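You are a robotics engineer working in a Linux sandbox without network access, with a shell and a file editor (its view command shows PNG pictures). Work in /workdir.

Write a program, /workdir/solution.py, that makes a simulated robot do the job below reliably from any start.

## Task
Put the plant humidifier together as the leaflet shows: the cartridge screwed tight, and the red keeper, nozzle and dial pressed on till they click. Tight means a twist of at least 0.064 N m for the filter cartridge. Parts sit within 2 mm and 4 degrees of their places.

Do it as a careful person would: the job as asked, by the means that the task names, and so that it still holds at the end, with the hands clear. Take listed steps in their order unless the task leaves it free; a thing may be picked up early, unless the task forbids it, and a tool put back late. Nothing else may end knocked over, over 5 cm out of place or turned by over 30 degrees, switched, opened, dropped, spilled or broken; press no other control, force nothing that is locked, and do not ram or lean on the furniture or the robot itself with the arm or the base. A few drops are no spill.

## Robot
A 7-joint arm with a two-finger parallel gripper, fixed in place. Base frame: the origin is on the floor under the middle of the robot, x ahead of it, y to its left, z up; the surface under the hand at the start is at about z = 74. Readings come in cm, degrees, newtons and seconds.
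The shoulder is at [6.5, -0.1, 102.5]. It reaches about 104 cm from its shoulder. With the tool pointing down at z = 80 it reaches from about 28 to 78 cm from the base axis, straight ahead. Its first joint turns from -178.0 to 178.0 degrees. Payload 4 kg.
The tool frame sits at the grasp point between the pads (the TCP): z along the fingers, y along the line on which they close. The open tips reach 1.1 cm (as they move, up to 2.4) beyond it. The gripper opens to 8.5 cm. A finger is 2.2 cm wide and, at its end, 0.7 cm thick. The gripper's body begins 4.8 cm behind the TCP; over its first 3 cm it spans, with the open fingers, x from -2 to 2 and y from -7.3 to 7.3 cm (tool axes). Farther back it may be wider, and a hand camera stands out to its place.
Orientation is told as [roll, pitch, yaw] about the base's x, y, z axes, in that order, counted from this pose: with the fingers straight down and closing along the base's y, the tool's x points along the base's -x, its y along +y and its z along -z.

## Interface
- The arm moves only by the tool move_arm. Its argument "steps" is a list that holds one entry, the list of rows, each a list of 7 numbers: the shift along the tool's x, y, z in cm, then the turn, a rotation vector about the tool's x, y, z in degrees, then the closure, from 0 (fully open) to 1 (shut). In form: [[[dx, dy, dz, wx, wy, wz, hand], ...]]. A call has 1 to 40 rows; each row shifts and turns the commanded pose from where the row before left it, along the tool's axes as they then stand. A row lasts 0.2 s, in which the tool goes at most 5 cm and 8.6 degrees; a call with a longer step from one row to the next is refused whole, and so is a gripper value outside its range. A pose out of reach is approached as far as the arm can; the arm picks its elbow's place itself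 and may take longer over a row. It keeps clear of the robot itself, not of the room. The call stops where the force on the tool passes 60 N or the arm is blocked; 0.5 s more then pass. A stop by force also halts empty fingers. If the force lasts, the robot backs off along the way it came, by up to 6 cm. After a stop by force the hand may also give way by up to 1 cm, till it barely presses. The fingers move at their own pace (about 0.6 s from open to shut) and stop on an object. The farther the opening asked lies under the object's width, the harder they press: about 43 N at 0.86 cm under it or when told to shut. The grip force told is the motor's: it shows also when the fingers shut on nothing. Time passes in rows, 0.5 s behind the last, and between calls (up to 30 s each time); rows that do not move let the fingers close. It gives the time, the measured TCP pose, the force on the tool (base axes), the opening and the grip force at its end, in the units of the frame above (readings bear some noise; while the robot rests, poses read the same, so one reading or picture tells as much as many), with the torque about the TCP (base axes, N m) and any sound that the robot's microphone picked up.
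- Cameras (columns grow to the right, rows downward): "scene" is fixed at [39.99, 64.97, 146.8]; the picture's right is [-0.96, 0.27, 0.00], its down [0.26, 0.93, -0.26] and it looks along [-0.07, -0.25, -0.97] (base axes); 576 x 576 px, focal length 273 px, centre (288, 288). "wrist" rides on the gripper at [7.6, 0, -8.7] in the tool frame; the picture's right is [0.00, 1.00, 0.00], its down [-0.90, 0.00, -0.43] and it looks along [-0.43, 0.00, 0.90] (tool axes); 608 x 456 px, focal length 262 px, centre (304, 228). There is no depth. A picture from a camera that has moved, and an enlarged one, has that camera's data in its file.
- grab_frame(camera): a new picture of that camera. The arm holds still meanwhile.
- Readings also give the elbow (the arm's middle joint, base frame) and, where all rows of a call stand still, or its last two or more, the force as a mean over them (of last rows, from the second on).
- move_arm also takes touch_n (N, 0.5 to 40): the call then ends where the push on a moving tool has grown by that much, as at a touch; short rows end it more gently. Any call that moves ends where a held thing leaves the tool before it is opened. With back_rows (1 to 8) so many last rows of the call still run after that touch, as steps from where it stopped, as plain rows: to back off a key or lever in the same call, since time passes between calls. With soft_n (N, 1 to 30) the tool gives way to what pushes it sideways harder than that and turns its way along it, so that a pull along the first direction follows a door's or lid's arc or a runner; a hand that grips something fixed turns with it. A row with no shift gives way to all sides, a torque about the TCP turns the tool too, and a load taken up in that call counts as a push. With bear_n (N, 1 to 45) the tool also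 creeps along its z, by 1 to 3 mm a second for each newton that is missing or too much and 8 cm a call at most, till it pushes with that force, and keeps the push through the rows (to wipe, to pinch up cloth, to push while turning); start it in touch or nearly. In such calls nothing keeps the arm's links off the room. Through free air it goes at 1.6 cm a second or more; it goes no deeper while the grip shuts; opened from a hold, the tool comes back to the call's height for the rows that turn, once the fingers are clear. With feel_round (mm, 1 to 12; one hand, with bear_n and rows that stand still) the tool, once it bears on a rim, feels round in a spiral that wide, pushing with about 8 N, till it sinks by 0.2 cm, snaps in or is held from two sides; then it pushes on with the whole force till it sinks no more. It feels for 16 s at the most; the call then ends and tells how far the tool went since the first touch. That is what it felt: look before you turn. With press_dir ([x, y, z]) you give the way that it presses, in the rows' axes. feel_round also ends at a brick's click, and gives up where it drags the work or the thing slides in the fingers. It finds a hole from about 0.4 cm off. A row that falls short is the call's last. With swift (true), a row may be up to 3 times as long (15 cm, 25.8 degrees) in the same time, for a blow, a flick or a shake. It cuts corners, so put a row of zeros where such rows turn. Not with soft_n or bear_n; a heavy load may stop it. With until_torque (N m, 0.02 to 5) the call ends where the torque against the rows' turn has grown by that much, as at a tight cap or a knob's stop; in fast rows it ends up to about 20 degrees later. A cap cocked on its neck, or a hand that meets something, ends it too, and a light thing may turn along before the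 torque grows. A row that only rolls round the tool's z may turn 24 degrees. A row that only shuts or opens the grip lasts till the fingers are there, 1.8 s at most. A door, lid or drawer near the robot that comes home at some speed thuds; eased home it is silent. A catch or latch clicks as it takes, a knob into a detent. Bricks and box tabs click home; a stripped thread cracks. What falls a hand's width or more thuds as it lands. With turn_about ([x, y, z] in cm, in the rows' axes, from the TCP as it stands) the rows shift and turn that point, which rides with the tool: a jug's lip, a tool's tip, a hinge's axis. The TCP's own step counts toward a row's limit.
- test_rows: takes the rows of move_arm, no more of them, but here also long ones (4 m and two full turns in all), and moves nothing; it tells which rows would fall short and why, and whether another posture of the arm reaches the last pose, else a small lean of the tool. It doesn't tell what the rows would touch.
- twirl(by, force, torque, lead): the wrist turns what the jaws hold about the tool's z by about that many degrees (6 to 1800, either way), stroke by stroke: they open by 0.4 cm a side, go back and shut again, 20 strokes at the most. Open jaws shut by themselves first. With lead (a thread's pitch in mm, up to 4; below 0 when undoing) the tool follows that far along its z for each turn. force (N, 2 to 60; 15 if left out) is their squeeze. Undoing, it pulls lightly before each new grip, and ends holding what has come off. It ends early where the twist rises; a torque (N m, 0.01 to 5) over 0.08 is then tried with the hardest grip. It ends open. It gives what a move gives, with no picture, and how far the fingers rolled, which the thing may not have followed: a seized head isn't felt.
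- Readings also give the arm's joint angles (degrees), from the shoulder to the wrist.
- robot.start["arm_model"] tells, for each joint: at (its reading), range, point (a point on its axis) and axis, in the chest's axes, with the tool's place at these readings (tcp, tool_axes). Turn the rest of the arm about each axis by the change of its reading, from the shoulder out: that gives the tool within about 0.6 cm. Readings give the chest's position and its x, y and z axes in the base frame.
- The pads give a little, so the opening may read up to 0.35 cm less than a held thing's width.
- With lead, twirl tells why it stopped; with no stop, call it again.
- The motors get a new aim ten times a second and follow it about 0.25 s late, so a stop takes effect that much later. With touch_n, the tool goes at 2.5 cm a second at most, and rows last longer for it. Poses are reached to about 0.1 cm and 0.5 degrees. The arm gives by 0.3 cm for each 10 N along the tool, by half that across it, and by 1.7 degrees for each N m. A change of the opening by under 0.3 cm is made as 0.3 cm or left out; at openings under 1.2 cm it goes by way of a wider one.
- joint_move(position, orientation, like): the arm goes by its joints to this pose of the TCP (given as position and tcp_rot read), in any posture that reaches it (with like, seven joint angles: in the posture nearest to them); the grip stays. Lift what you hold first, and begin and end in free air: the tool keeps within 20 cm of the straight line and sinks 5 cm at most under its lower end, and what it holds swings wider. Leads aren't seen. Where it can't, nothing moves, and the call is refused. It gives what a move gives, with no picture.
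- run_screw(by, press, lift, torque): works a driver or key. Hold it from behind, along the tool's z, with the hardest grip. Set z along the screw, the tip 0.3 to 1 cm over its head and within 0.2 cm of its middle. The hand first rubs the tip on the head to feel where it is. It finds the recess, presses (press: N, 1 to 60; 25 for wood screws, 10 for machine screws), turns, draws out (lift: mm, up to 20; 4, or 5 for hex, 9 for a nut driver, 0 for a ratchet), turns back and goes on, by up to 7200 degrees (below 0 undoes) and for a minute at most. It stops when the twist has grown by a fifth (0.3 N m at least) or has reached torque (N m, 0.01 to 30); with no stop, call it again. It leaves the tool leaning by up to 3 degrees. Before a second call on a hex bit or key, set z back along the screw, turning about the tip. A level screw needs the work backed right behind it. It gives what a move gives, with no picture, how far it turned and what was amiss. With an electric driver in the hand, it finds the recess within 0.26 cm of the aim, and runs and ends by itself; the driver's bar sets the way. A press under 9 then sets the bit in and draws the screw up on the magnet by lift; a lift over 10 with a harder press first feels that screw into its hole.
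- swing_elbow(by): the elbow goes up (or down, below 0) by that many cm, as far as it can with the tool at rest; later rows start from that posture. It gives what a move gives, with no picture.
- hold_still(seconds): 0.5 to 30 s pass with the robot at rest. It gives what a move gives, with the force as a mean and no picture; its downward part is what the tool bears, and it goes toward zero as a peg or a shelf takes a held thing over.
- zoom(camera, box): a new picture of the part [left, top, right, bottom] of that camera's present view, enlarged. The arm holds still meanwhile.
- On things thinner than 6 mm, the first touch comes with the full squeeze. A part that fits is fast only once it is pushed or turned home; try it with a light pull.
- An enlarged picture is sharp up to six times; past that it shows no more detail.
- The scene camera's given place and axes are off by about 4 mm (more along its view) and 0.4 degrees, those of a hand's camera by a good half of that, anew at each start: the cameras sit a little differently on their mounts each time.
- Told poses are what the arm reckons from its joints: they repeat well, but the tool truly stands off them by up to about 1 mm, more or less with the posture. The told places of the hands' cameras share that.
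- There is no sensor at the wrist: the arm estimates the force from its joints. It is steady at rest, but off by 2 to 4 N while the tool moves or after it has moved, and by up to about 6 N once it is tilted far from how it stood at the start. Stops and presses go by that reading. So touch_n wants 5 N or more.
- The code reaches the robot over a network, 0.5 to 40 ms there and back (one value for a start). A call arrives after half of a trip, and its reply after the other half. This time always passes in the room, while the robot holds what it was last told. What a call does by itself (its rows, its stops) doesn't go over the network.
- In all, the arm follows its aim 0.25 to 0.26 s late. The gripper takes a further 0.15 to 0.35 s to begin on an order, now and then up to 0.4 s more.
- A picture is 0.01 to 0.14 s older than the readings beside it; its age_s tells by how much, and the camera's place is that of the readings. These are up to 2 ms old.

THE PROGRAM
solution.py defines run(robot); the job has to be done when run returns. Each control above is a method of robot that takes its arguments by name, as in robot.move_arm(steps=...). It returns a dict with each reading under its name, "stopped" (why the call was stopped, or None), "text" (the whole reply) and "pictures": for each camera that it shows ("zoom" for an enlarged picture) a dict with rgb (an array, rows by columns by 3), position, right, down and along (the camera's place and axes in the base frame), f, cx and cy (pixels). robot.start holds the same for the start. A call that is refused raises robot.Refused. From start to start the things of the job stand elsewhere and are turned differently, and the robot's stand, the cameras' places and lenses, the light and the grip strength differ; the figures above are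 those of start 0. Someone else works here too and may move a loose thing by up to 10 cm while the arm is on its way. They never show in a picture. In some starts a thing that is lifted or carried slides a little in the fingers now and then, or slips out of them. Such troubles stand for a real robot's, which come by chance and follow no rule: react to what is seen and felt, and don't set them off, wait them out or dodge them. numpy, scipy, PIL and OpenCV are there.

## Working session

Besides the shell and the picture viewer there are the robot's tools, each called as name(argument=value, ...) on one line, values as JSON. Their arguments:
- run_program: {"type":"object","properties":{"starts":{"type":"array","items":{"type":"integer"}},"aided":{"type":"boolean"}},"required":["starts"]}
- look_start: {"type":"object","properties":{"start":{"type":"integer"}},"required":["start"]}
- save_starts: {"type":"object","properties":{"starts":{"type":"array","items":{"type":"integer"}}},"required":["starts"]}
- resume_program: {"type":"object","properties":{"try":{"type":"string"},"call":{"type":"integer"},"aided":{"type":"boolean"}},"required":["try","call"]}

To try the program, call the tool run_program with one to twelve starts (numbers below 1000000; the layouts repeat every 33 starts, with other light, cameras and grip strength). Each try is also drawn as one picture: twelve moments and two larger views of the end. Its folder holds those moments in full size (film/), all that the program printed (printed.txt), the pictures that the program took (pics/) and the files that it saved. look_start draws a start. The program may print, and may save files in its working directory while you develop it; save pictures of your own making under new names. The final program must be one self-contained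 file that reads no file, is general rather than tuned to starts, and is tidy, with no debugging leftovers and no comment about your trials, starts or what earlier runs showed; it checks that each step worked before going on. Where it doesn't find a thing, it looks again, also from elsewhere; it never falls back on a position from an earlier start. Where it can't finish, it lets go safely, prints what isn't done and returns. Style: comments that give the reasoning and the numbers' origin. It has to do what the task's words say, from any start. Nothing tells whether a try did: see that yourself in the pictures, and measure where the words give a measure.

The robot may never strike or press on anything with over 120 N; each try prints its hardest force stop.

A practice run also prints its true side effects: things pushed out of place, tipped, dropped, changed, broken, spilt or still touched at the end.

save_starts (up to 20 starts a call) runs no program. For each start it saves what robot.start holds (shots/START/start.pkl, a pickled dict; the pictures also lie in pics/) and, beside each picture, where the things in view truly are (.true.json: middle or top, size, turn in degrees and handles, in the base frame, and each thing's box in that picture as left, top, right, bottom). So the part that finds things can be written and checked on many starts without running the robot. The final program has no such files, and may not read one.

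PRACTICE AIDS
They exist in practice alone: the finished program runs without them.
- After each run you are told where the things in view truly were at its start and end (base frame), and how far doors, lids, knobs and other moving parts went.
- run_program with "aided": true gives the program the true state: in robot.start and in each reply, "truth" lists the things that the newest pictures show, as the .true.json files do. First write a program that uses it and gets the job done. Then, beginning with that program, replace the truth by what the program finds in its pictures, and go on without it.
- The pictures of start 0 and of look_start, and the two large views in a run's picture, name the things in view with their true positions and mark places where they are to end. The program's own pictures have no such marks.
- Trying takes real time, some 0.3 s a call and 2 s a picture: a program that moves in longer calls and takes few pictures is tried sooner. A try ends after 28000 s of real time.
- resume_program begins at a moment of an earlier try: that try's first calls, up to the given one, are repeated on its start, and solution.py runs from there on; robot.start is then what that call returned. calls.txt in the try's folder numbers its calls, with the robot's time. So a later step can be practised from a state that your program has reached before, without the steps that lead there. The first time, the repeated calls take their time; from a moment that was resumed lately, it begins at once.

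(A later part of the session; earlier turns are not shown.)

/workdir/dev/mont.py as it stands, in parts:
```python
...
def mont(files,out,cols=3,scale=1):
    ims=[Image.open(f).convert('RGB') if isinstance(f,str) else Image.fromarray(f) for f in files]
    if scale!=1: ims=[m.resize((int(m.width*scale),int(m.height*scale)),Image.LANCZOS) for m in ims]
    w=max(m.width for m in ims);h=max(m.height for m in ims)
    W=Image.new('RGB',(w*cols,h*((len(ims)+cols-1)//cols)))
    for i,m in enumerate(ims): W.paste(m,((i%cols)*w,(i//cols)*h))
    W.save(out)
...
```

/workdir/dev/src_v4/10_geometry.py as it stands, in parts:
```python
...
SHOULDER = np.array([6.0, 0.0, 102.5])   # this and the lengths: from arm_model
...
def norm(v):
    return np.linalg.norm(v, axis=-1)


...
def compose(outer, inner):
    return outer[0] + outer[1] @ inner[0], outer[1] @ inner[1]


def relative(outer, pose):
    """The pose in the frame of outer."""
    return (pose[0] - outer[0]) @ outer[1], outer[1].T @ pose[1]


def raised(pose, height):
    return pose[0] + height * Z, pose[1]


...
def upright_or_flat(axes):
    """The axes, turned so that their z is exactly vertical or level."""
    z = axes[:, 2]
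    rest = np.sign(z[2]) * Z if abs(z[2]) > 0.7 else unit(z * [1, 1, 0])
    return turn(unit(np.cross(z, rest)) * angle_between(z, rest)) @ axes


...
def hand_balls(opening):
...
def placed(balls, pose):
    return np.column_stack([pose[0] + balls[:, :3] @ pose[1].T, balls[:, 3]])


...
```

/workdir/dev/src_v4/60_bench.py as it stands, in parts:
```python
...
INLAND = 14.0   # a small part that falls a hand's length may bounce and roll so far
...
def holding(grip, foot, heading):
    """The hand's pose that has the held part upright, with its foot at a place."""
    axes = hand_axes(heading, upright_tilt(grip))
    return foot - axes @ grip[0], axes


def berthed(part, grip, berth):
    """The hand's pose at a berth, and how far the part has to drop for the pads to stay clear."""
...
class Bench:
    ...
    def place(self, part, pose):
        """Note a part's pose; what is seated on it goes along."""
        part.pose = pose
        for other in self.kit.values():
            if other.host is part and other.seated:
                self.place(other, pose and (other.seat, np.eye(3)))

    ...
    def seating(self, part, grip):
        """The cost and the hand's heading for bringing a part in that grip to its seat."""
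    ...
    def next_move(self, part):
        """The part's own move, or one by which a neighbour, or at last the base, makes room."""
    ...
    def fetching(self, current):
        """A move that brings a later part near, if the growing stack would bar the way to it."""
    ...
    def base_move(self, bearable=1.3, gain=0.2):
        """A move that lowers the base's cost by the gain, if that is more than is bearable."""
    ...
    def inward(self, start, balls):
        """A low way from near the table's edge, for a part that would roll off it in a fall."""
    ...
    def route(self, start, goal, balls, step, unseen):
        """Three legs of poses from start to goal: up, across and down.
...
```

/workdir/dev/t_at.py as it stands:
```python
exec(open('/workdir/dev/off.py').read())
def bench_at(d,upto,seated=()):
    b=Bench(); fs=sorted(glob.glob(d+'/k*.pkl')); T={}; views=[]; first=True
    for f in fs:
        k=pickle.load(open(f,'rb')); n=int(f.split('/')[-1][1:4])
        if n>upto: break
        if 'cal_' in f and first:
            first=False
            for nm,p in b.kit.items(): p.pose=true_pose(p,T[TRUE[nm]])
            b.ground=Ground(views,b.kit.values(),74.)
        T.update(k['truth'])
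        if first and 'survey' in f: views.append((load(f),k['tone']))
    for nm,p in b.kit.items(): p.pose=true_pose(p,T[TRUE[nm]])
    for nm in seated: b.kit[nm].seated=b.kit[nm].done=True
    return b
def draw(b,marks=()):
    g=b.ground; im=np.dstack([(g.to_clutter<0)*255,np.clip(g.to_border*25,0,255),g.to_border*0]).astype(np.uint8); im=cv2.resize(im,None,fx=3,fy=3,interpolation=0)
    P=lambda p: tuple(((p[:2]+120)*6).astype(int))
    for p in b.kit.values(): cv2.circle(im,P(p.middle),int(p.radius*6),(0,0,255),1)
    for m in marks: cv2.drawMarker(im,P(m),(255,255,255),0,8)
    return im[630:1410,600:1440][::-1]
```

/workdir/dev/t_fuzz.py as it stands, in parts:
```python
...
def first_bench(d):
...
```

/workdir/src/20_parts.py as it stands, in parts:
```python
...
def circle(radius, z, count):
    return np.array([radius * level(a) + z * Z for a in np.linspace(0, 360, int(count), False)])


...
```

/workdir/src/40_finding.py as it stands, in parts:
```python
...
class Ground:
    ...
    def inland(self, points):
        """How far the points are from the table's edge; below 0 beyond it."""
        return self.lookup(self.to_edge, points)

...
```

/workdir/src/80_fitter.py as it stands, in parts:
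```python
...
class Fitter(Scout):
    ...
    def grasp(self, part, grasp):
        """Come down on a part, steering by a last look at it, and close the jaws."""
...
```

```bash
cd /workdir && sed -n 176,196p src/60_bench.py; cat src/80_fitter.py
```

```text
        if clearance(swept, [self.table] + ([own.obstacle()] if own else [])) < 0.1:
            return np.inf
        if own:    # the camera has to see the part that is to be taken, too
            eye = pose[0] + pose[1] @ CAMERA_AT + rise * Z
            sight = np.linspace([*eye, 0.0], [*(pose[0] + pose[1][:, 2]), 1.0], 16)[:-3]
            swept = np.vstack([swept, sight])
        room = clearance(swept, self.things(own))
        if room < 0.25:
            return np.inf
        return max(map(strain, postures)) + 0.6 * np.exp(-room / 0.8) + self.whim()

    def grasps(self, part, by_ends=False):
        """The best grasp at each tilt, with 0.8 between pad and part, or 0.4 where it is tight."""
        bottom, width = part.bottom, part.height if by_ends else part.waist
        if part.lying:
            groups = [[hand] for side, tilt in product((1, -1), TILTS)
                      for hand in lying_grasps(part, part.pose, side, tilt, by_ends)]
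        elif part is self.base:    # by its boss, closing between the post and the stud
            groups = [[holding(standing_grip(part, t), bottom, azimuth(side * part.pose[1][:, 1]))]
                      for side in (1, -1) for t in (0.0, 10.0, 20.0)]
        else:


# --------------------------------------------------------------------------
# Putting the parts together
# --------------------------------------------------------------------------

TIGHT = 0.078      # N m; the task's 0.064 and a fifth
PITCH = 1.5        # mm; this and the thread's length in degrees were measured on the stud
THREAD = 1045.0
PATIENCE = 18      # rounds that one part may take; a fall may cost four


class Fitter(Scout):
    def __init__(self, robot):
        super().__init__(robot)
        self.home = self.first_grip = None    # where and how the held part was taken
        self.turned = 0.0                     # how far the cartridge has been screwed on

    def height(self):
        """How far the held part's foot is above its seat.

        It may have slid between the pads; a rise of under 0.3 is the picture's error.
        """
        now, first = (compose(self.arm.pose, grip)[0][2] for grip in (self.grip, self.first_grip))
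        return (first if 0.0 < now - first < 0.3 else now) - self.held.seat[2]

    def grasp(self, part, grasp):
        """Come down on a part, steering by a last look at it, and close the jaws."""
        arm, grip = self.arm, relative(grasp.hand, part.pose)
        width = width_in(part, grip)
        arm.jaws(grasp.opening)
        self.go(raised(grasp.hand, HOVER))
        planned = part.pose
        self.glance()
        if not self.remeasure(part, 1.0):
            raise Trouble(f"the {part.name} is no longer where it was")
        goal = compose(part.pose, relative(planned, grasp.hand))
        arm.trim(raised(goal, HOVER - 0.3), 0.15)
        if arm.shift(goal[0] - arm.pose[0], 0.4, touch_n=BUMP):
            arm.shift(HOVER * Z)
            raise Trouble(f"the fingers met something on the way to the {part.name}")
        arm.trim(goal, 0.08)
        arm.jaws(width - 1.0)    # 0.86 under its width gives the full squeeze
        say('  took', part.name, arm.width, arm.reply['grip_force'], 'miss', arm.pose[0] - goal[0])  #DEV
        if not -0.45 < arm.width - width < 0.25:    # the pads give by up to 0.35
            arm.jaws(grasp.opening)
            arm.shift(HOVER * Z)
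            self.bench.lose(part)
            raise Trouble(f"what the fingers closed on is not as wide as the {part.name}")
        heading, tilt = heading_and_tilt(goal[1])
        self.home = Berth(part.bottom, heading, round((tilt - upright_tilt(grip)) / 90))
        self.held, self.grip = part, relative(arm.pose, part.pose)
        self.grip[0][1] = -endwise(grip) * part.height / 2    # the pads centre it
        self.first_grip = self.grip
        self.bench.place(part, None)

    def draw_in(self):
        """Take the held part away from the table's edge before it is lifted high."""
        way = self.bench.inward(self.arm.pose, self.balls())
        say('  inward', len(way), self.bench.ground.inland(self.arm.pose[0]), way and self.bench.ground.inland(way[-1][0]), way and way[-1][0] - self.arm.pose[0])  #DEV
        self.arm.follow(way, touch_n=BUMP)
        self.check_hold()

    def let_go(self, pose):
        """Take the load off, open the jaws and rise."""
        part, arm = self.held, self.arm
        if arm.load > 1.5:
            arm.bear(0.0)
        arm.jaws(width_in(part, self.grip) + ROOM)
        self.held = None
        self.bench.place(part, pose)
        arm.shift(HOVER * Z)

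    def set_down(self, berth):
        part, arm = self.held, self.arm
        self.go(raised(berthed(part, self.grip, berth)[0], HOVER if part.long else 2.0))
        with suppress(Trouble):    # the touch will tell the height in any case
            self.measure_grip()
        goal, drop = berthed(part, self.grip, berth)
        arm.trim(raised(goal, 1.0), 0.2)
        arm.tare()
        arm.shift(goal[0] - arm.pose[0] - (0.0 if drop else 0.3) * Z, 0.2, touch_n=TOUCH - 1)
        self.check_hold()
        say('  set down', part.name, arm.pose[0] - goal[0], 'drop', drop, 'load', arm.load)  #DEV
        foot, axes = compose(goal, self.grip)
        self.let_go((foot - drop * Z, upright_or_flat(axes)))

    def put_back(self):
        """Set the held part down where it came from, or elsewhere if that place is taken."""
        part, bench, berth = self.held, self.bench, self.home
        pose = berthed(part, self.grip, berth)[0]
        if (np.isinf(bench.rate(pose, self.arm.width + ROOM))
                or clearance(placed(self.balls(), pose), bench.parts()) < 0.0):
            with bench.supposing():
                part.pose = compose(self.arm.pose, self.grip)
                grasps = [Grasp(0.0, self.arm.pose, None)]
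                move = bench.berthing(part, grasps, False) or bench.berthing(part, grasps, True)
            berth = move.berth if move else berth
        self.set_down(berth)

    def peek(self, heading):
        """Hold the part just so far off its seat that the camera sees both, and measure them."""
        part, arm = self.held, self.arm
        rim = part.mouth + circle(1.0, 0.1, 8)
        hover = holding(self.grip, part.mouth + 1.2 * Z, heading)
        obstacles = [self.bench.table, *self.bench.things()]
        options = sorted(product(range(0, 13, 2), range(-180, 180, 45), (0, 2, 4, 7)),
                         key=lambda o: o[0] + abs(o[1]) / 200 + 1.3 * o[2])
        for back, aside, up in options:
            pose = hover[0] - back * level(heading + aside) + up * Z, hover[1]
            if posture(*pose) is None or clearance(placed(self.balls(), pose), obstacles) < 0.7:
                continue
            view, held = arm.view(arm.lens, pose), part.obstacle(compose(pose, self.grip))
            if not (view.behind_hand(rim).any() or hidden(rim, view.eye, [held], -0.1).any()):
                break
        else:
            raise Trouble(f"the camera cannot see past the {part.name}")
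        say('  peek', back, aside, up)  #DEV
        self.go(pose)
        self.measure_grip()
        around = part.mouth + circle(5.1 if part is self.kit["tank"] else 1.8, 0.0, 8)
        pose = self.measure(part.host, part.host.pose, 0.6, SURE, around)
        if pose is None:
            self.bench.lose(self.base)
            raise Trouble(f"the {part.host.name} is no longer where it was")
        self.bench.place(part.host, pose)

    def lower(self, heading):
        """Let the held part down on its seat; tells whether it went in.

        Where it is checked, a firmer push lets the chamfers do their work. If that does
        not help, the hand steers back onto the axis, and at last it feels round.
        """
        part, arm = self.held, self.arm

        def entered():
            return arm.clicked or self.height() < part.entered

        stuck = 0
        while stuck < 2:
            before = self.height()
            stopped = arm.shift(-Z * (before - (part.drop or -0.3)), 0.2, touch_n=TOUCH)
            self.check_hold()
            say('  down', compose(arm.pose, self.grip)[0] - part.seat, arm.force - arm.unloaded, bool(stopped))  #DEV
            if stopped:
                self.push((10.0, 14.0, 18.0)[:2 + (part.fastening == "pressed")], entered)
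            if not stopped or entered():
                return True
            arm.bear(0.0)
            stuck = 0 if self.height() < before - 0.3 else stuck + 1
            if stuck == 0:
                on_axis = np.array([*part.seat[:2], compose(arm.pose, self.grip)[0][2] + 0.15])
                arm.trim(holding(self.grip, on_axis, heading), 0.05, self.grip[0])
            elif stuck == 1:
                arm.follow([arm.pose] * 2, bear_n=10, feel_round=3, press_dir=list(-arm.pose[1][2]))
                say('  felt', compose(arm.pose, self.grip)[0] - part.seat, arm.force - arm.unloaded)  #DEV
                arm.bear(0.0)
        return False

    def push(self, loads, too_far):
        """Press down in steps until there is a click, or the hand has sunk too far."""
        for load in loads:
            if self.arm.clicked or too_far():
                break
            self.arm.bear(load)
            say('  press', load, self.arm.pose[0][2] - self.bench.top, self.held and self.height(), self.arm.force - self.arm.unloaded, self.arm.clicked)  #DEV

    def insert(self):
        """Bring the held part onto its seat, as far as it goes without force."""
        part, arm = self.held, self.arm
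        for _ in range(3):
            heading = self.bench.seating(part, self.grip)[1]
            if heading is None:
                raise Trouble(f"the {part.name} cannot be put on as it is held")
            self.peek(heading)
            self.go(holding(self.grip, part.mouth + 1.2 * Z, heading))
            self.measure_grip()
            arm.trim(holding(self.grip, part.mouth + 0.8 * Z, heading), 0.1, self.grip[0])
            arm.trim(holding(self.grip, part.mouth + 0.4 * Z, heading), 0.05, self.grip[0])
            say('  above', compose(arm.pose, self.grip)[0] - part.mouth)  #DEV
            arm.tare()
            arm.clicked = False
            if self.lower(heading):
                part.seated, self.turned = True, 0.0
                return
            say('  caught', self.height())  #DEV
            arm.shift(Z * (part.depth + 1.2 - self.height()), 0.4)
            self.check_hold()
        raise Trouble(f"the {part.name} does not go on")

    def twirl(self, by, **options):
        """Turn the held cartridge; gives the reason if that was stopped.

        The hand wanders a little with each stroke, so after a whole run it is steered back.
        """
        part, arm = self.held, self.arm
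        stopped = arm.call("twirl", by=by, lead=float(np.copysign(PITCH, by)), **options)
        self.turned += arm.reply.get("fingers rolled", 0.0)
        arm.asked = arm.width
        if not stopped:
            foot = part.seat + np.clip(THREAD - self.turned, 0.0, THREAD) / 3600.0 * PITCH * Z
            arm.trim(holding(standing_grip(part, 0.0), foot, heading_and_tilt(arm.pose[1])[0]), 0.1)
        return stopped

    def screw(self):
        """Turn the held cartridge until the twist rises; tells whether it is tight on its seat."""
        part, arm = self.held, self.arm
        stopped = None
        while not stopped and self.turned < THREAD + 360.0:
            stopped = self.twirl(360.0, force=20, torque=TIGHT)
        tight = "twist" in (stopped or "")
        # A twist that rises well before the thread's end comes from a cocked cartridge.
        if not stopped or tight and self.turned < THREAD - 240.0:
            self.unscrew()
            raise Trouble("the cartridge does not take its thread")
        if tight:    # a short, harder stroke makes sure; more would only turn the base along
            self.twirl(30.0, force=30, torque=0.11)
        arm.tare()
        self.let_go((part.seat, np.eye(3)))
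        arm.unwind()
        return tight

    def unscrew(self):
        """Take the held cartridge off its stud again, for a fresh start."""
        part, arm = self.held, self.arm
        for _ in range(6):
            if self.twirl(-360.0, force=30):
                break
        part.seated = False
        arm.jaws(part.waist - 1.0)
        arm.shift(2.0 * Z, 0.2, touch_n=TOUCH)
        arm.unwind()
        self.grip = self.first_grip = standing_grip(part, 0.0)
        self.check_hold()

    def thumb(self, part):
        """Press a part home with the shut fingertips, which push harder than the pads can hold."""
        arm, top = self.arm, part.point(part.height * Z)
        options = []
        for tilt, heading in product(TILTS[np.abs(TILTS) <= 45], outward(top) + HEADINGS):
            axes = hand_axes(heading, tilt)
            pose = top - axes @ [-PAD * np.sign(tilt), 0.0, tip_reach(0.0)], axes
            options.append((self.bench.rate(raised(pose, 0.6), 0.0) + abs(tilt) / 50, pose))
        if not cheapest(options):
            raise Trouble(f"the fingertips cannot get at the {part.name}")
        goal, planned = cheapest(options)[1], part.pose[0]
        arm.jaws(0.0)
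        self.go(raised(goal, HOVER))
        pose = self.measure(part, part.pose, 0.6, STILL)
        if pose is None:
            raise Trouble(f"the {part.name} is no longer where it was")
        goal = goal[0] + pose[0] - planned, goal[1]
        arm.trim(raised(goal, 0.6), 0.1)
        arm.tare()
        arm.clicked = False
        arm.shift(-1.2 * Z, 0.2, touch_n=TOUCH)
        # Push fits take 45 N at the most, so after that it is home even if no click was heard.
        self.push(np.arange(10.0, 53.0, 7.0), lambda: arm.pose[0][2] < goal[0][2] - 1.3)
        home = arm.clicked or arm.load > 45.0 and abs(arm.pose[0][2] - goal[0][2]) < 0.35
        arm.bear(0.0)
        arm.shift(HOVER * Z)
        return home

    def fasten(self):
        """Fasten the held part on its seat and let it go; tells whether it is fast."""
        part, arm = self.held, self.arm
        if part.fastening == "screwed":
            return self.screw()
        if part.fastening == "pressed":    # at about the grip's force it slides in the pads
            most = np.clip(arm.reply["grip_force"], 30.0, 46.0)
            self.push(np.arange(max(10.0, arm.load + 4.0), most, 4.5), lambda: self.height() < -0.2)
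            self.check_hold()
        self.let_go((part.seat, np.eye(3)))
        return arm.clicked or part.fastening == "laid"

    def check_seat(self, part):
        """See that a part is on its seat, where the work may have slid or turned a little."""
        if self.measure(part, part.pose, 0.6, SURE):
            return
        self.survey(part)
        self.go(self.bench.viewpoint(part, part.height, 16.0) or self.arm.pose)
        if not self.measure(part, part.pose, 0.6, STILL):
            self.bench.lose(part)
            raise Trouble(f"the {part.name} did not stay on its seat")

    def advance(self, part):
        """One round: look, and make the next move towards a part's being done."""
        if self.held:
            self.put_back()
        self.survey(part)
        if not self.calibrated:
            self.calibrate()
            self.survey(part)
        if part.seated and part.fastening != "screwed":
            part.done = part.fastening == "laid" or self.thumb(part)
            return self.check_seat(part)

        move = self.bench.base_move() or self.bench.fetching(part)
        if part.tumbled and not move:
            self.examine(part)
        move = move or self.bench.next_move(part)
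        say('move', move.part.name, move.cost, 'tilt', heading_and_tilt(move.grasp.hand[1])[1], move.berth and move.berth.spot)  #DEV
        self.grasp(move.part, move.grasp)
        if not move.part.seated:    # a cartridge is, if the fingers lost it while they screwed
            if move.part.rolls:
                self.draw_in()
            if move.berth:
                return self.set_down(move.berth)
            self.insert()
        part.done = self.fasten()
        say('DONE' if part.done else 'NOT FAST', part.name, self.arm.reply['t'])  #DEV
        return self.check_seat(part)

    def inspect(self):
        """Go clear of the finished work, and see that what shows of it is still in place."""
        self.survey(self.base)
        for name in ("lid", "nozzle", "dial"):
            self.check_seat(self.kit[name])

    def assemble(self):
        """Work in rounds on the first part that is not done; tells whether all is done."""
        self.arm.unwind()
        rounds = Counter()
        while max(rounds.values(), default=0) < PATIENCE:
            part = next((part for part in self.bench.steps if not part.done), None)
            rounds[part] += 1
            if rounds[part] == 1:
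                self.bench.unrest = 0.0
            elif rounds[part] > 4:    # so many are still usual
                self.bench.stir(0.15)
            try:
                if part is None:
                    self.inspect()
                    return True
                self.advance(part)
            except Exception as trouble:    # whatever it was, the next round looks afresh
                print(f"At the {part.name if part else 'last check'}: {trouble}.")
                say('TROUBLE', trouble, '' if isinstance(trouble, Trouble) else 'BUG ' + __import__('traceback').format_exc())  #DEV
        return False

    def withdraw(self):
        """Put down what is still in the hand, and take the hand clear of the work."""
        arm = self.arm
        with suppress(Trouble):
            if self.held:
                self.put_back()
        with suppress(Trouble):
            if self.held:    # with no way to a free place, it is let down where it is
                arm.tare()
                arm.shift((self.bench.top - arm.pose[0][2]) * Z, 0.4, touch_n=TOUCH)
                self.let_go(compose(arm.pose, self.grip))
            self.go(station(outward(arm.pose[0]), 40.0))


def run(robot):
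    fitter = Fitter(robot)
    note_truth(robot.start)  #DEV
    finished = fitter.assemble()
    fitter.withdraw()
    final_truth(fitter)  #DEV
    undone = [part.name for part in fitter.bench.steps if not part.done] or ["the last check"]
    print("The humidifier is put together." if finished else f"Not done: {', '.join(undone)}.")
```

```bash
cd /workdir && cat src/70_scout.py; cat dev/t_carry.py; cat dev/build.sh
```

```text
# --------------------------------------------------------------------------
# Finding and measuring the parts
# --------------------------------------------------------------------------

SURE = 0.45     # the support that tells a part from others of its colour
STILL = 0.3     # less will do where it is known to be that part
STAND = 90.0    # farther round than this, the elbow comes near the robot's stand


def station(direction, radius, heading=0.0):
    """A pose from which the camera, 40 over the table, sees it to 45 cm on either side."""
    direction = np.clip(direction, -STAND, STAND)
    axes = hand_axes(direction + heading, 30.0)
    return SHOULDER * [1, 1, 0] + radius * level(direction) + 114.0 * Z - axes @ CAMERA_AT, axes


def bell(points, centre, width):
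    """Weights that add up to 1 and fall off with the level distance from a centre."""
    weights = np.exp(-(norm((points - centre)[:, :2]) / width) ** 2) + 1e-9
    return weights / weights.sum()


class Scout:
    """Moves the hand about the bench and keeps track of the parts."""

    def __init__(self, robot):
        self.arm, self.bench = Arm(robot), Bench()
        self.kit, self.base = self.bench.kit, self.bench.base
        self.held = self.grip = self.tone = None
        self.calibrated = False
        scene = robot.start["pictures"]["scene"]    # the search begins where this camera aims
        self.aim = np.array(scene["position"]) + 75.0 * np.array(scene["along"])

    def balls(self):
        """The hand and what it holds, in the tool frame."""
        hand = hand_balls(self.arm.width)
        return np.vstack([hand, placed(self.held.balls, self.grip)]) if self.held else hand

    def screens(self, part):
        """What may hide a part from the camera."""
        screens = self.bench.parts(part)
        if self.held not in (None, part):
            screens.append(self.held.obstacle(compose(self.arm.pose, self.grip)))
        return screens

    def check_hold(self):
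        """The jaws are told to close 1.0 beyond the part, and go on if it is gone."""
        part, arm = self.held, self.arm
        if part and arm.width < arm.asked + 0.45:
            self.held = None
            self.bench.lose(part, arm.pose[0])
            arm.jaws(arm.asked + 1.0 + ROOM)    # they may have closed on what it was to go on
            raise Trouble(f"the {part.name} slipped out of the fingers")

    def glance(self):
        """Make sure that nothing in view has been moved: the plans count on the parts' places."""
        view = self.arm.snap()
        keep(view, 'glance')  #DEV
        for part in self.kit.values():
            # Seen from the side, a white wall mirrors the table's colour.
            if not part.pose or angle_between(view.eye - part.middle, Z) > 55.0:
                continue
            if showing(view, part, part.pose, self.tone, self.screens(part))[1] > 0.2:
                say('  glance', part.name)  #DEV
                mover = self.base if part.seated else part
                if not self.remeasure(mover, 0.6):
                    raise Trouble(f"the {mover.name} has been moved")

    def go(self, goal):
        """Take the hand to a pose: quickly up and across, then a glance, and gently down."""
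        arm = self.arm
        unseen = max((part.height + part.seated * part.rise for part in self.kit.values()
                      if part.pose is None and part is not self.held), default=0.0)
        step = 2.0 if self.held else 3.5
        try:
            up, across, down = self.bench.route(arm.pose, goal, self.balls(), step, unseen)
        except Trouble:
            if arm.pose[0][2] < self.bench.top + 25.0:    # back the way it came, to where room is
                arm.shift(HOVER * Z, 0.4, touch_n=BUMP)
            raise
        stopped = arm.follow([*up, *across])
        self.check_hold()
        say('  across', len(across), np.array(arm.reply['joint angles']).round(), 'off', (arm.reply['joint angles'] - posture(*across[-1], 2)).round()) if np.abs(arm.reply['joint angles'] - posture(*across[-1], 2)).max() > 12 else 0  #DEV
        arm.raise_elbow()
        if not stopped and arm.pose[0][2] > goal[0][2] + 5.0:
            self.glance()
        if not stopped and norm(across[-1][0] - goal[0]) > 0.1:
            stopped = arm.follow(down, touch_n=BUMP)
            self.check_hold()
        if stopped or norm(arm.pose[0] - goal[0]) > 1.0:
            say('  go', stopped, arm.pose[0] - goal[0], arm.reply['joint angles'])  #DEV
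            self.bench.stir(0.3)
            raise Trouble("the arm was stopped on its way")

    def best_fit(self, view, part, guesses, span, screens, turning):
        """The likeliest fit of a resting part near any of the guesses, and that guess."""
        # Until the camera's place is known, everything may seem 0.5 higher or lower.
        shifts, turns = [X, Y] if self.calibrated else [X, Y, 0.5 * Z], [5 * Z] if turning else []

        def fitted(poses, span):
            return [Fit(view, part, pose, shifts, turns, span, screens) for pose in poses]

        fits = fitted(guesses, span)
        fits[0].evidence += 0.1 * abs(fits[0].evidence)    # upright, unless the picture says no
        fit = likeliest(fits)
        (foot, axes), guess = fit.pose, guesses[fits.index(fit)]
        if part.pose and fit.support < 0.75:    # close circles may have been taken for each other
            starts = [(foot + 0.18 * level(angle), axes) for angle in range(0, 360, 60)]
            fit = likeliest([fit, *fitted(starts, 0.0)])
        return fit, guess

    def measure(self, part, guess, span, needed, around=None, anyhow=False, doubt=0.0):
        """The part's pose near a guess, from a close-up of it or of the points around.

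        With anyhow, every way in which it may rest is tried. Gives None if the picture
        does not show that part there; doubt, from 0 to 1, makes that test stricter.
        """
        is_base = part is self.base
        whole_base = is_base and around is None
        if around is None:    # the control box reaches 11 from the base's axis
            around = guess[0] + circle(10.5, 2.0, 12) if is_base else placed(part.balls, guess)
        view = self.arm.close_up(around, span + 0.8)
        with self.bench.supposing():
            self.bench.place(part, guess)
            screens = self.screens(part)
            bottom, middle, lying = part.bottom, part.middle, part.lying
        guesses = [guess]
        if anyhow and not is_base:
            guesses = [part.centred(bottom + up * Z, axes) for axes, up in attitudes(part, 10)]
        if part.long and lying:    # its ends are far off with a small turn
            guesses += [part.centred(middle, turn(Z * (end + angle)) @ guess[1])
                        for end in (0, 180)[:1 + anyhow] for angle in range(-8, 9, 2)]
        fit, guess = self.best_fit(view, part, guesses, span, screens, lying or anyhow or is_base)
        if whole_base:
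            tank = self.kit["tank"]
            axes = box_heading(view, fit.pose[0], LEDGE + (tank.height if tank.seated else 0.9))
            if axes is not None:
                turned, _ = self.best_fit(view, part, [(fit.pose[0], axes)], 0.0, screens, True)
                say('  box', turn_between(fit.pose[1], turned.pose[1])[2], fit.evidence, turned.evidence) if abs(turn_between(fit.pose[1], turned.pose[1])[2]) > 1 else 0  #DEV
                fit = turned if anyhow else likeliest([turned, fit])
            elif anyhow:
                say('  no box')  #DEV
                return None
        pose = raised(fit.pose, guess[0][2] - fit.pose[0][2])
        own, bare = showing(view, part, pose, self.tone, screens)
        fitting = own > 0.35 and bare <= 0.5 * own + 0.05
        if part.pose or is_base:    # it may be half hidden; and shaded white looks like the table
            fitting |= fit.support > 0.55
        # A bit of another thing may fit a small part, but is seldom whole and amid bare table.
        flaws = 0.0 if part.large else 2.0 - own - alone(view, part, pose, self.tone)
        needed += doubt * (0.1 + 0.3 * flaws)
        log_fit('measure', view, part, guess, fit, (own, bare), needed if fitting else 9, span=span, anyhow=anyhow, calibrated=self.calibrated)  #DEV
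        return pose if fit.support > needed and fitting else None

    def remeasure(self, part, span, needed=STILL, anyhow=False):
        """Measure a part where it should be, and count it as lost if it is not there."""
        pose = self.measure(part, part.pose, span, needed, anyhow=anyhow)
        if pose is None:
            self.bench.lose(part)
        self.bench.place(part, pose)
        return pose is not None

    def guesses(self, view, part):
        """Poses at which the view shows something like the part, those near its last first."""
        bench = self.bench
        if part is self.base:    # under the tank or the lid, it is found by them
            shown = next((p for p in (self.kit["lid"], self.kit["tank"]) if p.seated), part)
            found = [raised(pose, -shown.rise) for pose in
                     sightings(view, shown, self.tone, bench.top + shown.rise, "table")]
        else:
            found = [pose for surface in bench.surfaces()[:1 + part.tumbled]
                     for pose in sightings(view, part, self.tone, *surface)]
        if part.last_seen is not None:
            found.sort(key=lambda pose: norm(pose[0] - part.last_seen))
        return [pose for pose in found if bench.rests(part, pose)]

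    def review(self, view, checked, doubt):
        """Check on the loose parts that a view shows, and look in it for the lost ones."""
        loose = [part for part in self.kit.values() if not part.seated]
        for part in loose:
            if part.pose is not None and part not in checked:
                others = [p.obstacle() for p in loose if p is not part and p.pose is not None]
                in_sight = view.shows(placed(part.balls, part.pose)[:, :3], others).mean() > 0.8
                if in_sight or showing(view, part, part.pose, self.tone, others)[1] > 0.2:
                    self.remeasure(part, 1.0, SURE if in_sight and part is not self.base else STILL)
                    checked.add(part)
        for part in loose:
            for guess in self.guesses(view, part) if part.pose is None else []:
                self.bench.place(part, self.measure(part, guess, 1.6, SURE, doubt=doubt,
                                                    anyhow=part.tumbled or part is self.base))
                if part.pose is not None:
                    checked.add(part)
                    break

    def interests(self, wanted):
        """The points that a survey should see, and how much each of them matters."""
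        centre = np.mean([p.middle for p in self.kit.values() if p.pose] or [self.aim], axis=0)
        spots = self.bench.fan(centre, np.arange(30.0, 90.0, 6.0), np.arange(-78.0, 79.0, 6.0))
        spots = spots[self.bench.on_table(spots)]
        anywhere = bell(spots, centre, 30.0)
        groups = [] if self.bench.ground else [(spots + Z, anywhere)]
        for part in self.kit.values():
            if part.pose is None:
                nearby = 0.0 if part.last_seen is None else 2 * bell(spots, part.last_seen, 12.0)
                groups.append((spots + part.height * Z, anywhere + nearby))
            elif part is wanted or not part.seated:
                marks = part.halo[::7]
                if part is self.base:    # only the control box tells its heading
                    marks = np.vstack([marks, SPINDLE + circle(2.0, BOX_TOP + 0.1, 12)])
                worth = 1.0 if part in (wanted, self.base) else 0.15
                groups.append((part.pose[0] + marks @ part.pose[1].T,
                               np.full(len(marks), worth / len(marks))))
        return map(np.concatenate, zip(*groups))

    def outlook(self, wanted, views):
        """The station that shows most of what matters, past the fingers and the tall parts."""
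        (points, worth), obstacles = self.interests(wanted), self.bench.parts()
        for view in views:
            worth[view.shows(points, obstacles)] *= 0.2
        focus = outward(np.average(points, axis=0, weights=worth))
        options = []
        for aside, radius, heading in product((0, 15, -15, 30, -30), (42, 52, 62),
                                              range(-90, 91, 45)):
            pose = station(focus + aside, radius, heading)
            joints = posture(*pose)
            if joints is not None and abs(joints[0]) < STAND + 1.0:
                shown = self.arm.view(self.arm.lens, pose).shows(points, obstacles)
                options.append((0.2 * (strain(joints) + self.bench.whim()) + abs(aside) / 500
                                - worth @ shown / worth.sum(), pose))
        return cheapest(options)[1]

    def survey(self, wanted):
        """Look over the bench, from more places as long as a part is missing."""
        views, checked = [], set()
        while len(views) < 12:
            self.go(self.outlook(wanted, views))
            self.arm.straighten()
            view = self.arm.snap()
            if self.bench.ground or self.base.pose:
                self.tone = retoned(view, self.tone)
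            else:
                self.tone = table_tone(view, self.kit.values(), self.bench.top)
            keep(view, 'survey', tone=self.tone)  #DEV
            say('  station', outward(view.eye), norm((view.eye - SHOULDER)[:2]), wrap(heading_and_tilt(self.arm.pose[1])[0] - outward(view.eye)), 'missing', [p.name for p in self.kit.values() if not p.pose])  #DEV
            self.review(view, checked, doubt=max(0.0, 1.0 - len(views) / 6))
            views.append(view)
            missing = [part for part in self.kit.values() if part.pose is None]
            up_to_date = self.base in checked and (wanted in checked or wanted.seated)
            if not missing and (len(views) >= 3 or self.bench.ground and up_to_date):
                break
            for part in missing if len(views) >= 5 else []:
                part.tumbled = True
        if missing:
            self.bench.ground = None    # the part may have been mapped as clutter
            raise Trouble(f"the {missing[0].name} is nowhere to be seen")
        if not self.bench.ground:
            self.bench.ground = Ground(views, self.tone, self.kit.values(), self.bench.top)

    def examine(self, part):
        """See how a part lies: only a look at one of its ends tells which is which."""
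        side = part.axis if part.lying else level(outward(part.middle) + 90.0)
        for way, slant in product((side, -side), (35.0, 20.0)):
            pose = self.bench.viewpoint(part, part.height / 2, 14.0 + part.height, way, slant)
            if pose:
                self.go(pose)
                break
        if not self.remeasure(part, 1.0, SURE, anyhow=True):
            raise Trouble(f"the {part.name} is not where it seemed to be")
        part.tumbled = False

    def calibrate(self):
        """Find how the camera sits on the hand, from where it sees the base from four places."""
        base, centre = self.base, self.base.point(LEDGE * Z)
        left = level(outward(centre) + 90.0)
        # The unknowns, each by the size to be expected: the base's place, and the camera's
        # shift (which is mostly along its view) and turn.
        sizes = np.array([5.0, 5.0, 0.15, 0.2, 0.2, 0.5, 0.25, 0.25, 0.25])
        slopes, seen = [], []
        for place in ((32.0,), (17.0,), (20.0, left, 20.0, 90.0), (20.0, -left, 20.0, -90.0)):
            pose = self.bench.viewpoint(base, LEDGE, *place)
            if pose is None:
                continue
            self.go(pose)
            view = self.arm.close_up(placed(base.balls, base.pose), 1.7)
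            ray, axes = unit(centre - view.eye), view.camera[1]
            fit = likeliest(Fit(view, base, (base.pose[0] + depth * ray, base.pose[1]),
                                np.eye(3), [3 * Z], 0.8, self.screens(base))
                            for depth in (-0.6, -0.3, 0.0, 0.3, 0.6))
            log_fit('cal', view, base, base.pose, fit, None, SURE)  #DEV
            if fit.support < SURE:
                self.bench.lose(base)
                raise Trouble("the base is not where it was")
            at = fit.pose[0] + LEDGE * Z
            by_turning = np.cross(np.radians(axes.T), at - view.eye).T
            slopes.append(np.hstack([np.eye(3), -axes, -by_turning]))
            seen.append(at - centre)
        if len(seen) < 2:
            raise Trouble("the camera cannot get a good look at the base")
        error = 0.06    # of one fit
        slopes, seen = np.vstack(slopes) * sizes / error, np.concatenate(seen) / error
        amounts = np.linalg.solve(slopes.T @ slopes + np.eye(9), slopes.T @ seen)
        say('mount', amounts * sizes, 'resid', np.abs(slopes @ amounts - seen).max() * .06)  #DEV
        if np.abs(slopes @ amounts - seen).max() > 5.0:
            raise Trouble("the views of the base do not agree")
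        shift, camera_shift, camera_turn = np.split(amounts * sizes, 3)
        self.arm.mount = compose(self.arm.mount, (camera_shift, turn(camera_turn)))
        self.bench.top += shift[2]
        for part in self.kit.values():
            part.pose = part.pose and raised(part.pose, shift[2])
        base.pose = base.pose[0] + shift * [1, 1, 0], fit.pose[1]
        self.calibrated = True

    def measure_grip(self):
        """See how the part sits in the fingers: it may have slid, or swung."""
        part, hand = self.held, self.arm.pose
        guess, across = compose(hand, self.grip), hand[1][:, 1]
        ahead, pinch = np.cross(across, Z), relative(guess, hand)[0]
        view, screens = self.arm.close_up(placed(part.balls, guess), 1.6), self.screens(part)

        def fitted(slide, swing):
            axes = turn(swing * across) @ guess[1]
            shifts, turns = [0.12 * ahead, 0.1 * across, 0.12 * Z], [2 * across, 0.7 * ahead]
            return Fit(view, part, (hand[0] - axes @ pinch - slide * Z, axes), shifts, turns,
                       0.35, screens)

        def merit(fit):
            # One picture hardly tells a slide from a shift ahead, but only a slide is likely.
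            shift = fit.pose[0] + fit.pose[1] @ pinch - hand[0]
            swing = angle_between(fit.pose[1][:, 2], guess[1][:, 2])
            doubt = 3.0 * (shift @ ahead) ** 2 + min(0.06, 0.2 * abs(shift[2]) + swing / 70)
            return fit.support - doubt

        slides = np.arange(-0.9, 3.7 if part.long else 1.6, 0.3)    # till it would leave the pads
        fit = max((fitted(slide, 0.0) for slide in slides), key=merit)
        # A swing shows plainly on a large part; on a small one, trying many would make one up.
        if merit(fit) < (0.65 if part.large else SURE):
            swings = product((0.0, 0.5, 1.0), (-12.0, -8.0, -4.0, 4.0, 8.0, 12.0))
            fit = max([fit, *(fitted(*way) for way in swings)], key=merit)
        log_fit('grip', view, part, guess, fit, None, 0.53 - self.bench.unrest / 3, hand)  #DEV
        if fit.support < 0.53 - self.bench.unrest / 3:    # a right fit has 0.6 to 0.9
            raise Trouble(f"the {part.name} does not sit in the fingers as it should")
        self.grip = relative(hand, fit.pose)
import sys; argv=sys.argv; sys.argv=argv[:1]
exec(open('/workdir/dev/t_fuzz.py').read().split("if __name__")[0])
ims=[]
for d in argv[1:]:
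    b=first_bench(d); g=b.ground
    im=np.zeros((*g.to_edge.shape,3),np.uint8); im[g.to_edge>0]=(200,200,190); im[g.to_edge>INLAND]=(225,225,215); im[g.to_clutter<0]=(90,90,90)
    K=3; im=cv2.resize(im,None,fx=K,fy=K,interpolation=cv2.INTER_NEAREST); px=lambda p:tuple(int(v) for v in (p[:2]+120)/.5*K)
    for p in b.kit.values(): cv2.circle(im,px(p.middle),int(p.radius*2*K),(0,0,0),1)
    out=[]
    for part in b.steps:
        for i in range(7):
            move=b.base_move() or b.fetching(part) or b.next_move(part)
            p=move.part; grip=relative(move.grasp.hand,p.pose); b.place(p,None); balls=np.vstack([hand_balls(p.waist),placed(p.balls,grip)])
            way=b.inward(move.grasp.hand,balls) if p.rolls else []; start=([move.grasp.hand]+way)[-1]
            if move.berth: goal,drop=berthed(p,grip,move.berth); legs=b.route(start,raised(goal,2),balls,2.,0)
            else: h=b.seating(p,grip)[1]; goal=holding(grip,p.mouth+1.2*Z,h); legs=b.route(start,goal,balls,2.,0)
            path=[move.grasp.hand,*way,*legs[0],*legs[1],*legs[2]]
            pts=np.array([compose(q,grip)[0]+compose(q,grip)[1][:,2]*p.height/2 for q in path]); hs=np.array([placed(p.balls,compose(q,grip))[:,2].min()-.5-74 for q in path])
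            for a,c,hh in zip(pts,pts[1:],hs[1:]): cv2.line(im,px(a),px(c),(0,160,0) if hh<4.6 else (255,140,0) if hh<10 else (255,0,0),2)
            e=g.inland(pts); j=np.argmin(e-np.minimum(hs,12)); out.append('%s %.0f>%.0f(%d) e%.0f/h%.0f'%(p.name[:3],e[0],e[len(way)],len(way),e[j],hs[j]))
            if move.berth: foot,axes=compose(goal,grip); b.place(p,(foot-drop*Z,upright_or_flat(axes)))
            else: b.place(p,(p.seat,np.eye(3))); p.seated=p.done=True; break
    print(d[5:],' | '.join(out),flush=True)
    cv2.circle(im,px(SHOULDER),8,(0,0,255),-1)
    ims.append(im[px(np.array([0,-25]))[1]:px(np.array([0,95]))[1],px(np.array([-10,0]))[0]:px(np.array([100,0]))[0]][::-1])
mont(ims,'/workdir/v/a.png',3,.75)
#!/bin/bash
# build.sh [experiment.py]  -> dev build;  build.sh final -> clean build
cd /workdir
if [ "$1" = final ]; then cat src/*.py | grep -v '#DEV' > solution.py; else cat src/*.py dev/devtools.py ${1:+dev/$1} > solution.py; fi
python3 dev/lint.py $1
```

```bash
cd /workdir && ls runs | sed 's/_start.*//' | sort | uniq -c | tail -15; ls -d runs/031_* | head -40; sed -n 1,60p dev/t_fuzz.py; sed -n '/^class Ground/,$p' src/40_finding.py
```

```text
      8 025
      2 026
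      4 027
      6 028
      4 029
      2 030
     10 031
      6 032
      4 033
      9 034
     12 035
      2 036
     12 037
     12 038
     12 039
runs/031_start21
runs/031_start34
runs/031_start37
runs/031_start38
runs/031_start40
runs/031_start42
runs/031_start45
runs/031_start48
runs/031_start53
runs/031_start55
exec(open('/workdir/dev/t_at.py').read())
def say(*a): pass
def first_bench(d):
    b=Bench(); T={}; views=[]
    for f in sorted(glob.glob(d+'/k*.pkl')):
        k=pickle.load(open(f,'rb'))
        if 'cal_' in f: break
        T.update(k['truth'])
        if 'survey' in f: views.append(load(f)); tone=k['tone']
    for nm,p in b.kit.items(): p.pose=true_pose(p,T[TRUE[nm]])
    b.ground=Ground(views,tone,b.kit.values(),74.)
    return b
def displace(b,p,rng):
    for _ in range(50):
        d=rng.uniform(6,10)*level(rng.uniform(0,360)); pose=(p.pose[0]+d,p.pose[1])
        if p.name=='cartridge' and rng.random()<.5: pose=p.centred(p.middle+d,turn(Z*rng.uniform(0,360))@p.pose[1])
        pts=placed(p.balls,pose)[:,:3]*[1,1,0]+74*Z
        if b.room_at(pts,p).min()>1.5: b.place(p,pose); return d
def play(b,rng,victim):
    log=[]; hand=station(outward(b.base.pose[0]),52)
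    for part in b.steps:
        for i in range(7):
            move=b.base_move() or b.fetching(part) or b.next_move(part)
            if move.part.name==victim and (move.berth is None or rng.random()<.5):
                d=displace(b,move.part,rng); victim=None; log.append('MOVED %s to r=%.0f'%(move.part.name,reach(move.part.middle))); continue
            p=move.part; grip=relative(move.grasp.hand,p.pose)
            b.route(hand,raised(move.grasp.hand,HOVER),hand_balls(move.grasp.opening),3.5,0)
            b.place(p,None); balls=np.vstack([hand_balls(p.waist),placed(p.balls,grip)])
            if move.berth:
                goal,drop=berthed(p,grip,move.berth); b.route(move.grasp.hand,raised(goal,2),balls,2.,0)
                foot,axes=compose(goal,grip); b.place(p,(foot-drop*Z,upright_or_flat(axes))); log.append(p.name[:4]+'>')
            else:
                h=b.seating(p,grip)[1]; goal=holding(grip,p.mouth+1.2*Z,h); b.route(move.grasp.hand,goal,balls,2.,0)
                b.place(p,(p.seat,np.eye(3))); p.seated=p.done=True; goal=holding(grip,p.seat,h)
            b.route(raised(goal,HOVER),hand,hand_balls(p.waist+ROOM),3.5,0)
            if part.done: break
        else: raise Trouble('loop '+part.name)
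    return log
if __name__=='__main__':
  for d in sys.argv[2:]:
    b=first_bench(d); poses={n:p.pose for n,p in b.kit.items()}
    for j,victim in enumerate(['cartridge','dial','nozzle','pipe','lid','tank','keeper','float ring','dial','cartridge']):
        rng=np.random.default_rng([int(sys.argv[1]),j,int(d.split('start')[1])])
        for n,p in b.kit.items(): p.pose=poses[n]; p.seated=p.done=False
        t=time.time()
        try: r=' '.join(play(b,rng,victim))
        except Trouble as e: r='FAIL %s | %s'%(e,{n:(round(reach(p.middle)),round(norm((p.middle-b.base.pose[0])[:2]))) for n,p in b.kit.items() if p.pose and not p.seated and b.base.pose})
        print(d[5:],j,victim,r,'%.0fs'%(time.time()-t),flush=True)
class Ground:
    """A map of the table: where it is bare, and what else stands on it."""

    CELL, REACH = 0.5, 120.0

    def __init__(self, views, tone, parts, top):
        self.top = top
        steps = np.arange(-self.REACH, self.REACH, self.CELL)
        cells = np.stack([*np.meshgrid(steps, steps), np.full((len(steps),) * 2, top)], -1)
        bare, pale, dark = np.zeros((3, len(steps), len(steps)), bool)
        for view in views:
            free, tone = view.past_hand.astype(np.uint8), retoned(view, tone)
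            for part in parts:    # with 1.5 to spare for their shadows and the light they throw
                balls = placed(part.balls, part.pose)[:, :3]
                hull = cv2.convexHull(view.project(balls).astype(np.int32))
                cv2.fillConvexPoly(free, hull, 0)
                cv2.polylines(free, [hull], True, 0, int(4.0 * view.scale(part.middle)))
            pixels = view.project(cells)
            seen = sample(free.astype(np.float32), pixels) > 0.99
            table = sample(coloured(view, "table", tone), pixels) > 0.5
            red, blue, light = np.moveaxis(sample(view.tones, pixels) - tone, -1, 0)
            other = seen & ~table & (red - blue < 0.1)    # floor and wood are warmer than the table
            bare |= seen & table
            pale |= other & (light > -0.35)
            dark |= other
        patches, _ = ndimage.label(ndimage.binary_opening(bare, iterations=2))
        largest = patches == 1 + np.argmax(np.bincount(patches.ravel(), minlength=2)[1:])
        for part in parts:
            largest |= norm((cells - part.middle)[..., :2]) < part.radius + 0.5
        table = np.zeros(bare.shape, np.uint8)
        cv2.fillConvexPoly(table, cv2.convexHull(np.argwhere(largest)[:, ::-1]), 1)
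        # Dark things beyond the table's edge are on the floor; pale ones may be a leaflet.
        taken = ndimage.binary_opening(~bare & (pale | dark & (table > 0)), iterations=1)
        taken = ndimage.binary_fill_holes(taken)
        self.to_clutter = self.CELL * distance_to(taken)
        self.to_edge = self.CELL * distance_to(table == 0)

    def lookup(self, field, points):
        cell = np.clip(np.rint((points[..., :2] + self.REACH) / self.CELL), 0, len(field) - 1)
        return field[cell[..., 1].astype(int), cell[..., 0].astype(int)]

    def inland(self, points):
        """How far the points are from the table's edge; below 0 beyond it."""
        return self.lookup(self.to_edge, points)

    def room(self, points):
        """How far the bare table reaches round the points."""
        return np.minimum(self.inland(points), self.lookup(self.to_clutter, points))

    def distance(self, points):
        """The clutter as an obstacle.

        Pictures give no heights, so each patch is taken for the worst there is: a 5 cm
        wall, and behind it a leaflet that leans back by 33 degrees and is 27 cm high.
        """
        aside, height = self.lookup(self.to_clutter, points), points[..., 2] - self.top
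        lean = np.radians(33)
        return np.maximum.reduce([aside, (height - 5) * np.sin(lean) + aside * np.cos(lean),
                                  height - 27])
```

```bash
cd /workdir && cp -r src dev/src_v5 && cat > dev/t_low.py <<'EOF'
import sys; argv=sys.argv; sys.argv=argv[:1]
exec(open('/workdir/dev/t_fuzz.py').read().split("if __name__")[0])
import inspect as _i
ims=[]; tot=Counter()
for d in argv[1:]:
    b=first_bench(d); g=b.ground
    im=np.zeros((*g.to_edge.shape,3),np.uint8); im[g.to_edge>0]=(200,200,190); im[g.to_edge>INLAND]=(225,225,215); im[g.to_clutter<0]=(90,90,90)
    K=3; im=cv2.resize(im,None,fx=K,fy=K,interpolation=cv2.INTER_NEAREST); px=lambda p:tuple(int(v) for v in (p[:2]+120)/.5*K)
    for p in b.kit.values(): cv2.circle(im,px(p.middle),int(p.radius*2*K),(0,0,0),1)
    out=[]; t0=time.time()
    for part in b.steps:
        for i in range(7):
            move=b.base_move() or b.fetching(part) or b.next_move(part)
            p=move.part; grip=relative(move.grasp.hand,p.pose); b.place(p,None); balls=np.vstack([hand_balls(p.waist),placed(p.balls,grip)])
            way=b.inward(move.grasp.hand,balls) if p.rolls else []; start=([move.grasp.hand]+way)[-1]
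            kw={'low':p.rolls} if 'low' in _i.signature(b.route).parameters else {}
            t=time.time()
            if move.berth: goal,drop=berthed(p,grip,move.berth); legs=b.route(start,raised(goal,2),balls,2.,0,**kw)
            else: h=b.seating(p,grip)[1]; goal=holding(grip,p.mouth+1.2*Z,h); legs=b.route(start,goal,balls,2.,0,**kw)
            t=time.time()-t
            path=[move.grasp.hand,*way,*legs[0],*legs[1],*legs[2]]
            pts=np.array([compose(q,grip)[0]+compose(q,grip)[1][:,2]*p.height/2 for q in path]); hs=np.array([placed(p.balls,compose(q,grip))[:,2].min()-.5-74 for q in path])
            if p.rolls:
                for a,c,hh in zip(pts,pts[1:],hs[1:]): cv2.line(im,px(a),px(c),(0,160,0) if hh<8 else (255,140,0) if hh<14 else (255,0,0),2)
                seg=norm(np.diff(pts,axis=0)); e=g.inland(pts)
                out.append('%s h%.0f L%.0f e%.0f t%.1f'%(p.name[:3],hs.max(),seg.sum(),e[len(way):].min(),t))
                tot[p.name,'n']+=1; tot[p.name,'L']+=seg.sum(); tot[p.name,'hi']+=seg[hs[1:]>10].sum(); tot[p.name,'hmax']+=hs.max()
            if move.berth: foot,axes=compose(goal,grip); b.place(p,(foot-drop*Z,upright_or_flat(axes)))
            else: b.place(p,(p.seat,np.eye(3))); p.seated=p.done=True; break
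    print(d[5:],' | '.join(out),flush=True)
    cv2.circle(im,px(SHOULDER),8,(0,0,255),-1)
    ims.append(im[px(np.array([0,-25]))[1]:px(np.array([0,95]))[1],px(np.array([-10,0]))[0]:px(np.array([100,0]))[0]][::-1])
for n in b.kit:
    if tot[n,'n']: print(n, tot[n,'n'], 'L %.0f hi %.0f hmax %.1f'%tuple(tot[n,k]/tot[n,'n'] for k in ('L','hi','hmax')))
mont(ims,'/workdir/v/a.png',4,.6)
EOF
time python3 dev/t_low.py runs/039_start*
```

```text
039_start131 flo h9 L35 e14 t0.0 | kee h9 L35 e14 t0.0 | car h5 L17 e14 t0.0 | car h2 L5 e14 t0.0 | car h9 L36 e14 t0.1 | pip h17 L40 e14 t0.0 | noz h21 L51 e15 t0.0 | dia h15 L42 e14 t0.1
039_start132 flo h9 L29 e14 t0.0 | kee h9 L24 e18 t0.0 | car h6 L52 e14 t0.0 | car h7 L26 e15 t0.0 | pip h17 L53 e14 t0.0 | noz h21 L40 e21 t0.0 | dia h17 L69 e15 t0.2
039_start133 flo h9 L24 e14 t0.0 | kee h12 L39 e24 t0.1 | car h11 L46 e14 t0.0 | car h2 L2 e14 t0.0 | car h12 L47 e14 t0.1 | pip h17 L52 e15 t0.0 | noz h21 L33 e14 t0.0 | dia h17 L43 e15 t0.2
039_start134 flo h9 L28 e15 t0.0 | kee h9 L44 e14 t0.0 | car h4 L20 e12 t0.0 | car h7 L36 e14 t0.0 | pip h17 L41 e15 t0.0 | noz h21 L41 e21 t0.0 | dia h14 L45 e14 t0.1
039_start135 flo h12 L42 e15 t0.1 | kee h9 L41 e14 t0.0 | car h2 L6 e14 t0.0 | car h7 L24 e10 t0.0 | pip h17 L58 e13 t0.1 | noz h21 L60 e13 t0.1 | dia h23 L77 e13 t0.2
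039_start136 flo h9 L28 e14 t0.0 | kee h9 L36 e15 t0.0 | car h11 L36 e8 t0.1 | car h4 L21 e10 t0.0 | car h7 L29 e14 t0.0 | dia h8 L39 e13 t0.1 | pip h17 L37 e14 t0.0 | noz h21 L53 e14 t0.0 | dia h15 L41 e15 t0.1
039_start137 flo h9 L40 e15 t0.0 | kee h9 L27 e14 t0.0 | car h6 L34 e12 t0.0 | car h7 L25 e14 t0.0 | pip h17 L36 e14 t0.0 | noz h21 L42 e14 t0.0 | dia h15 L53 e15 t0.1
039_start138 flo h9 L23 e16 t0.0 | kee h9 L30 e15 t0.0 | car h2 L10 e14 t0.0 | car h2 L7 e14 t0.0 | car h9 L35 e14 t0.1 | pip h17 L39 e14 t0.0 | noz h21 L46 e14 t0.0 | dia h15 L42 e14 t0.1
039_start139 flo h9 L28 e9 t0.0 | kee h9 L25 e21 t0.0 | car h13 L47 e9 t0.1 | car h3 L16 e11 t0.0 | car h12 L57 e14 t0.1 | pip h17 L45 e14 t0.0 | noz h21 L56 e13 t0.0 | dia h17 L48 e12 t0.2
039_start140 flo h9 L31 e17 t0.0 | kee h9 L44 e14 t0.0 | car h6 L21 e14 t0.1 | car h9 L43 e14 t0.1 | pip h17 L40 e14 t0.0 | noz h21 L46 e15 t0.0 | dia h14 L37 e14 t0.1
039_start141 flo h9 L24 e15 t0.0 | kee h9 L39 e15 t0.0 | car h8 L51 e14 t0.1 | car h7 L28 e14 t0.0 | pip h17 L53 e14 t0.0 | noz h21 L46 e14 t0.0 | dia h17 L58 e12 t0.1
039_start142 flo h9 L26 e14 t0.0 | kee h9 L38 e14 t0.0 | car h8 L37 e13 t0.1 | car h7 L14 e13 t0.1 | car h7 L26 e15 t0.0 | pip h17 L45 e14 t0.0 | noz h21 L37 e16 t0.0 | dia h15 L35 e11 t0.1
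float ring 12 L 30 hi 2 hmax 9.0
keeper 12 L 35 hi 2 hmax 9.0
cartridge 30 L 28 hi 4 hmax 6.7
pipe 12 L 45 hi 28 hmax 17.1
nozzle 12 L 46 hi 31 hmax 21.1
dial 13 L 48 hi 27 hmax 15.6
real	1m33.257s
user	1m35.662s
sys	0m0.524s
```

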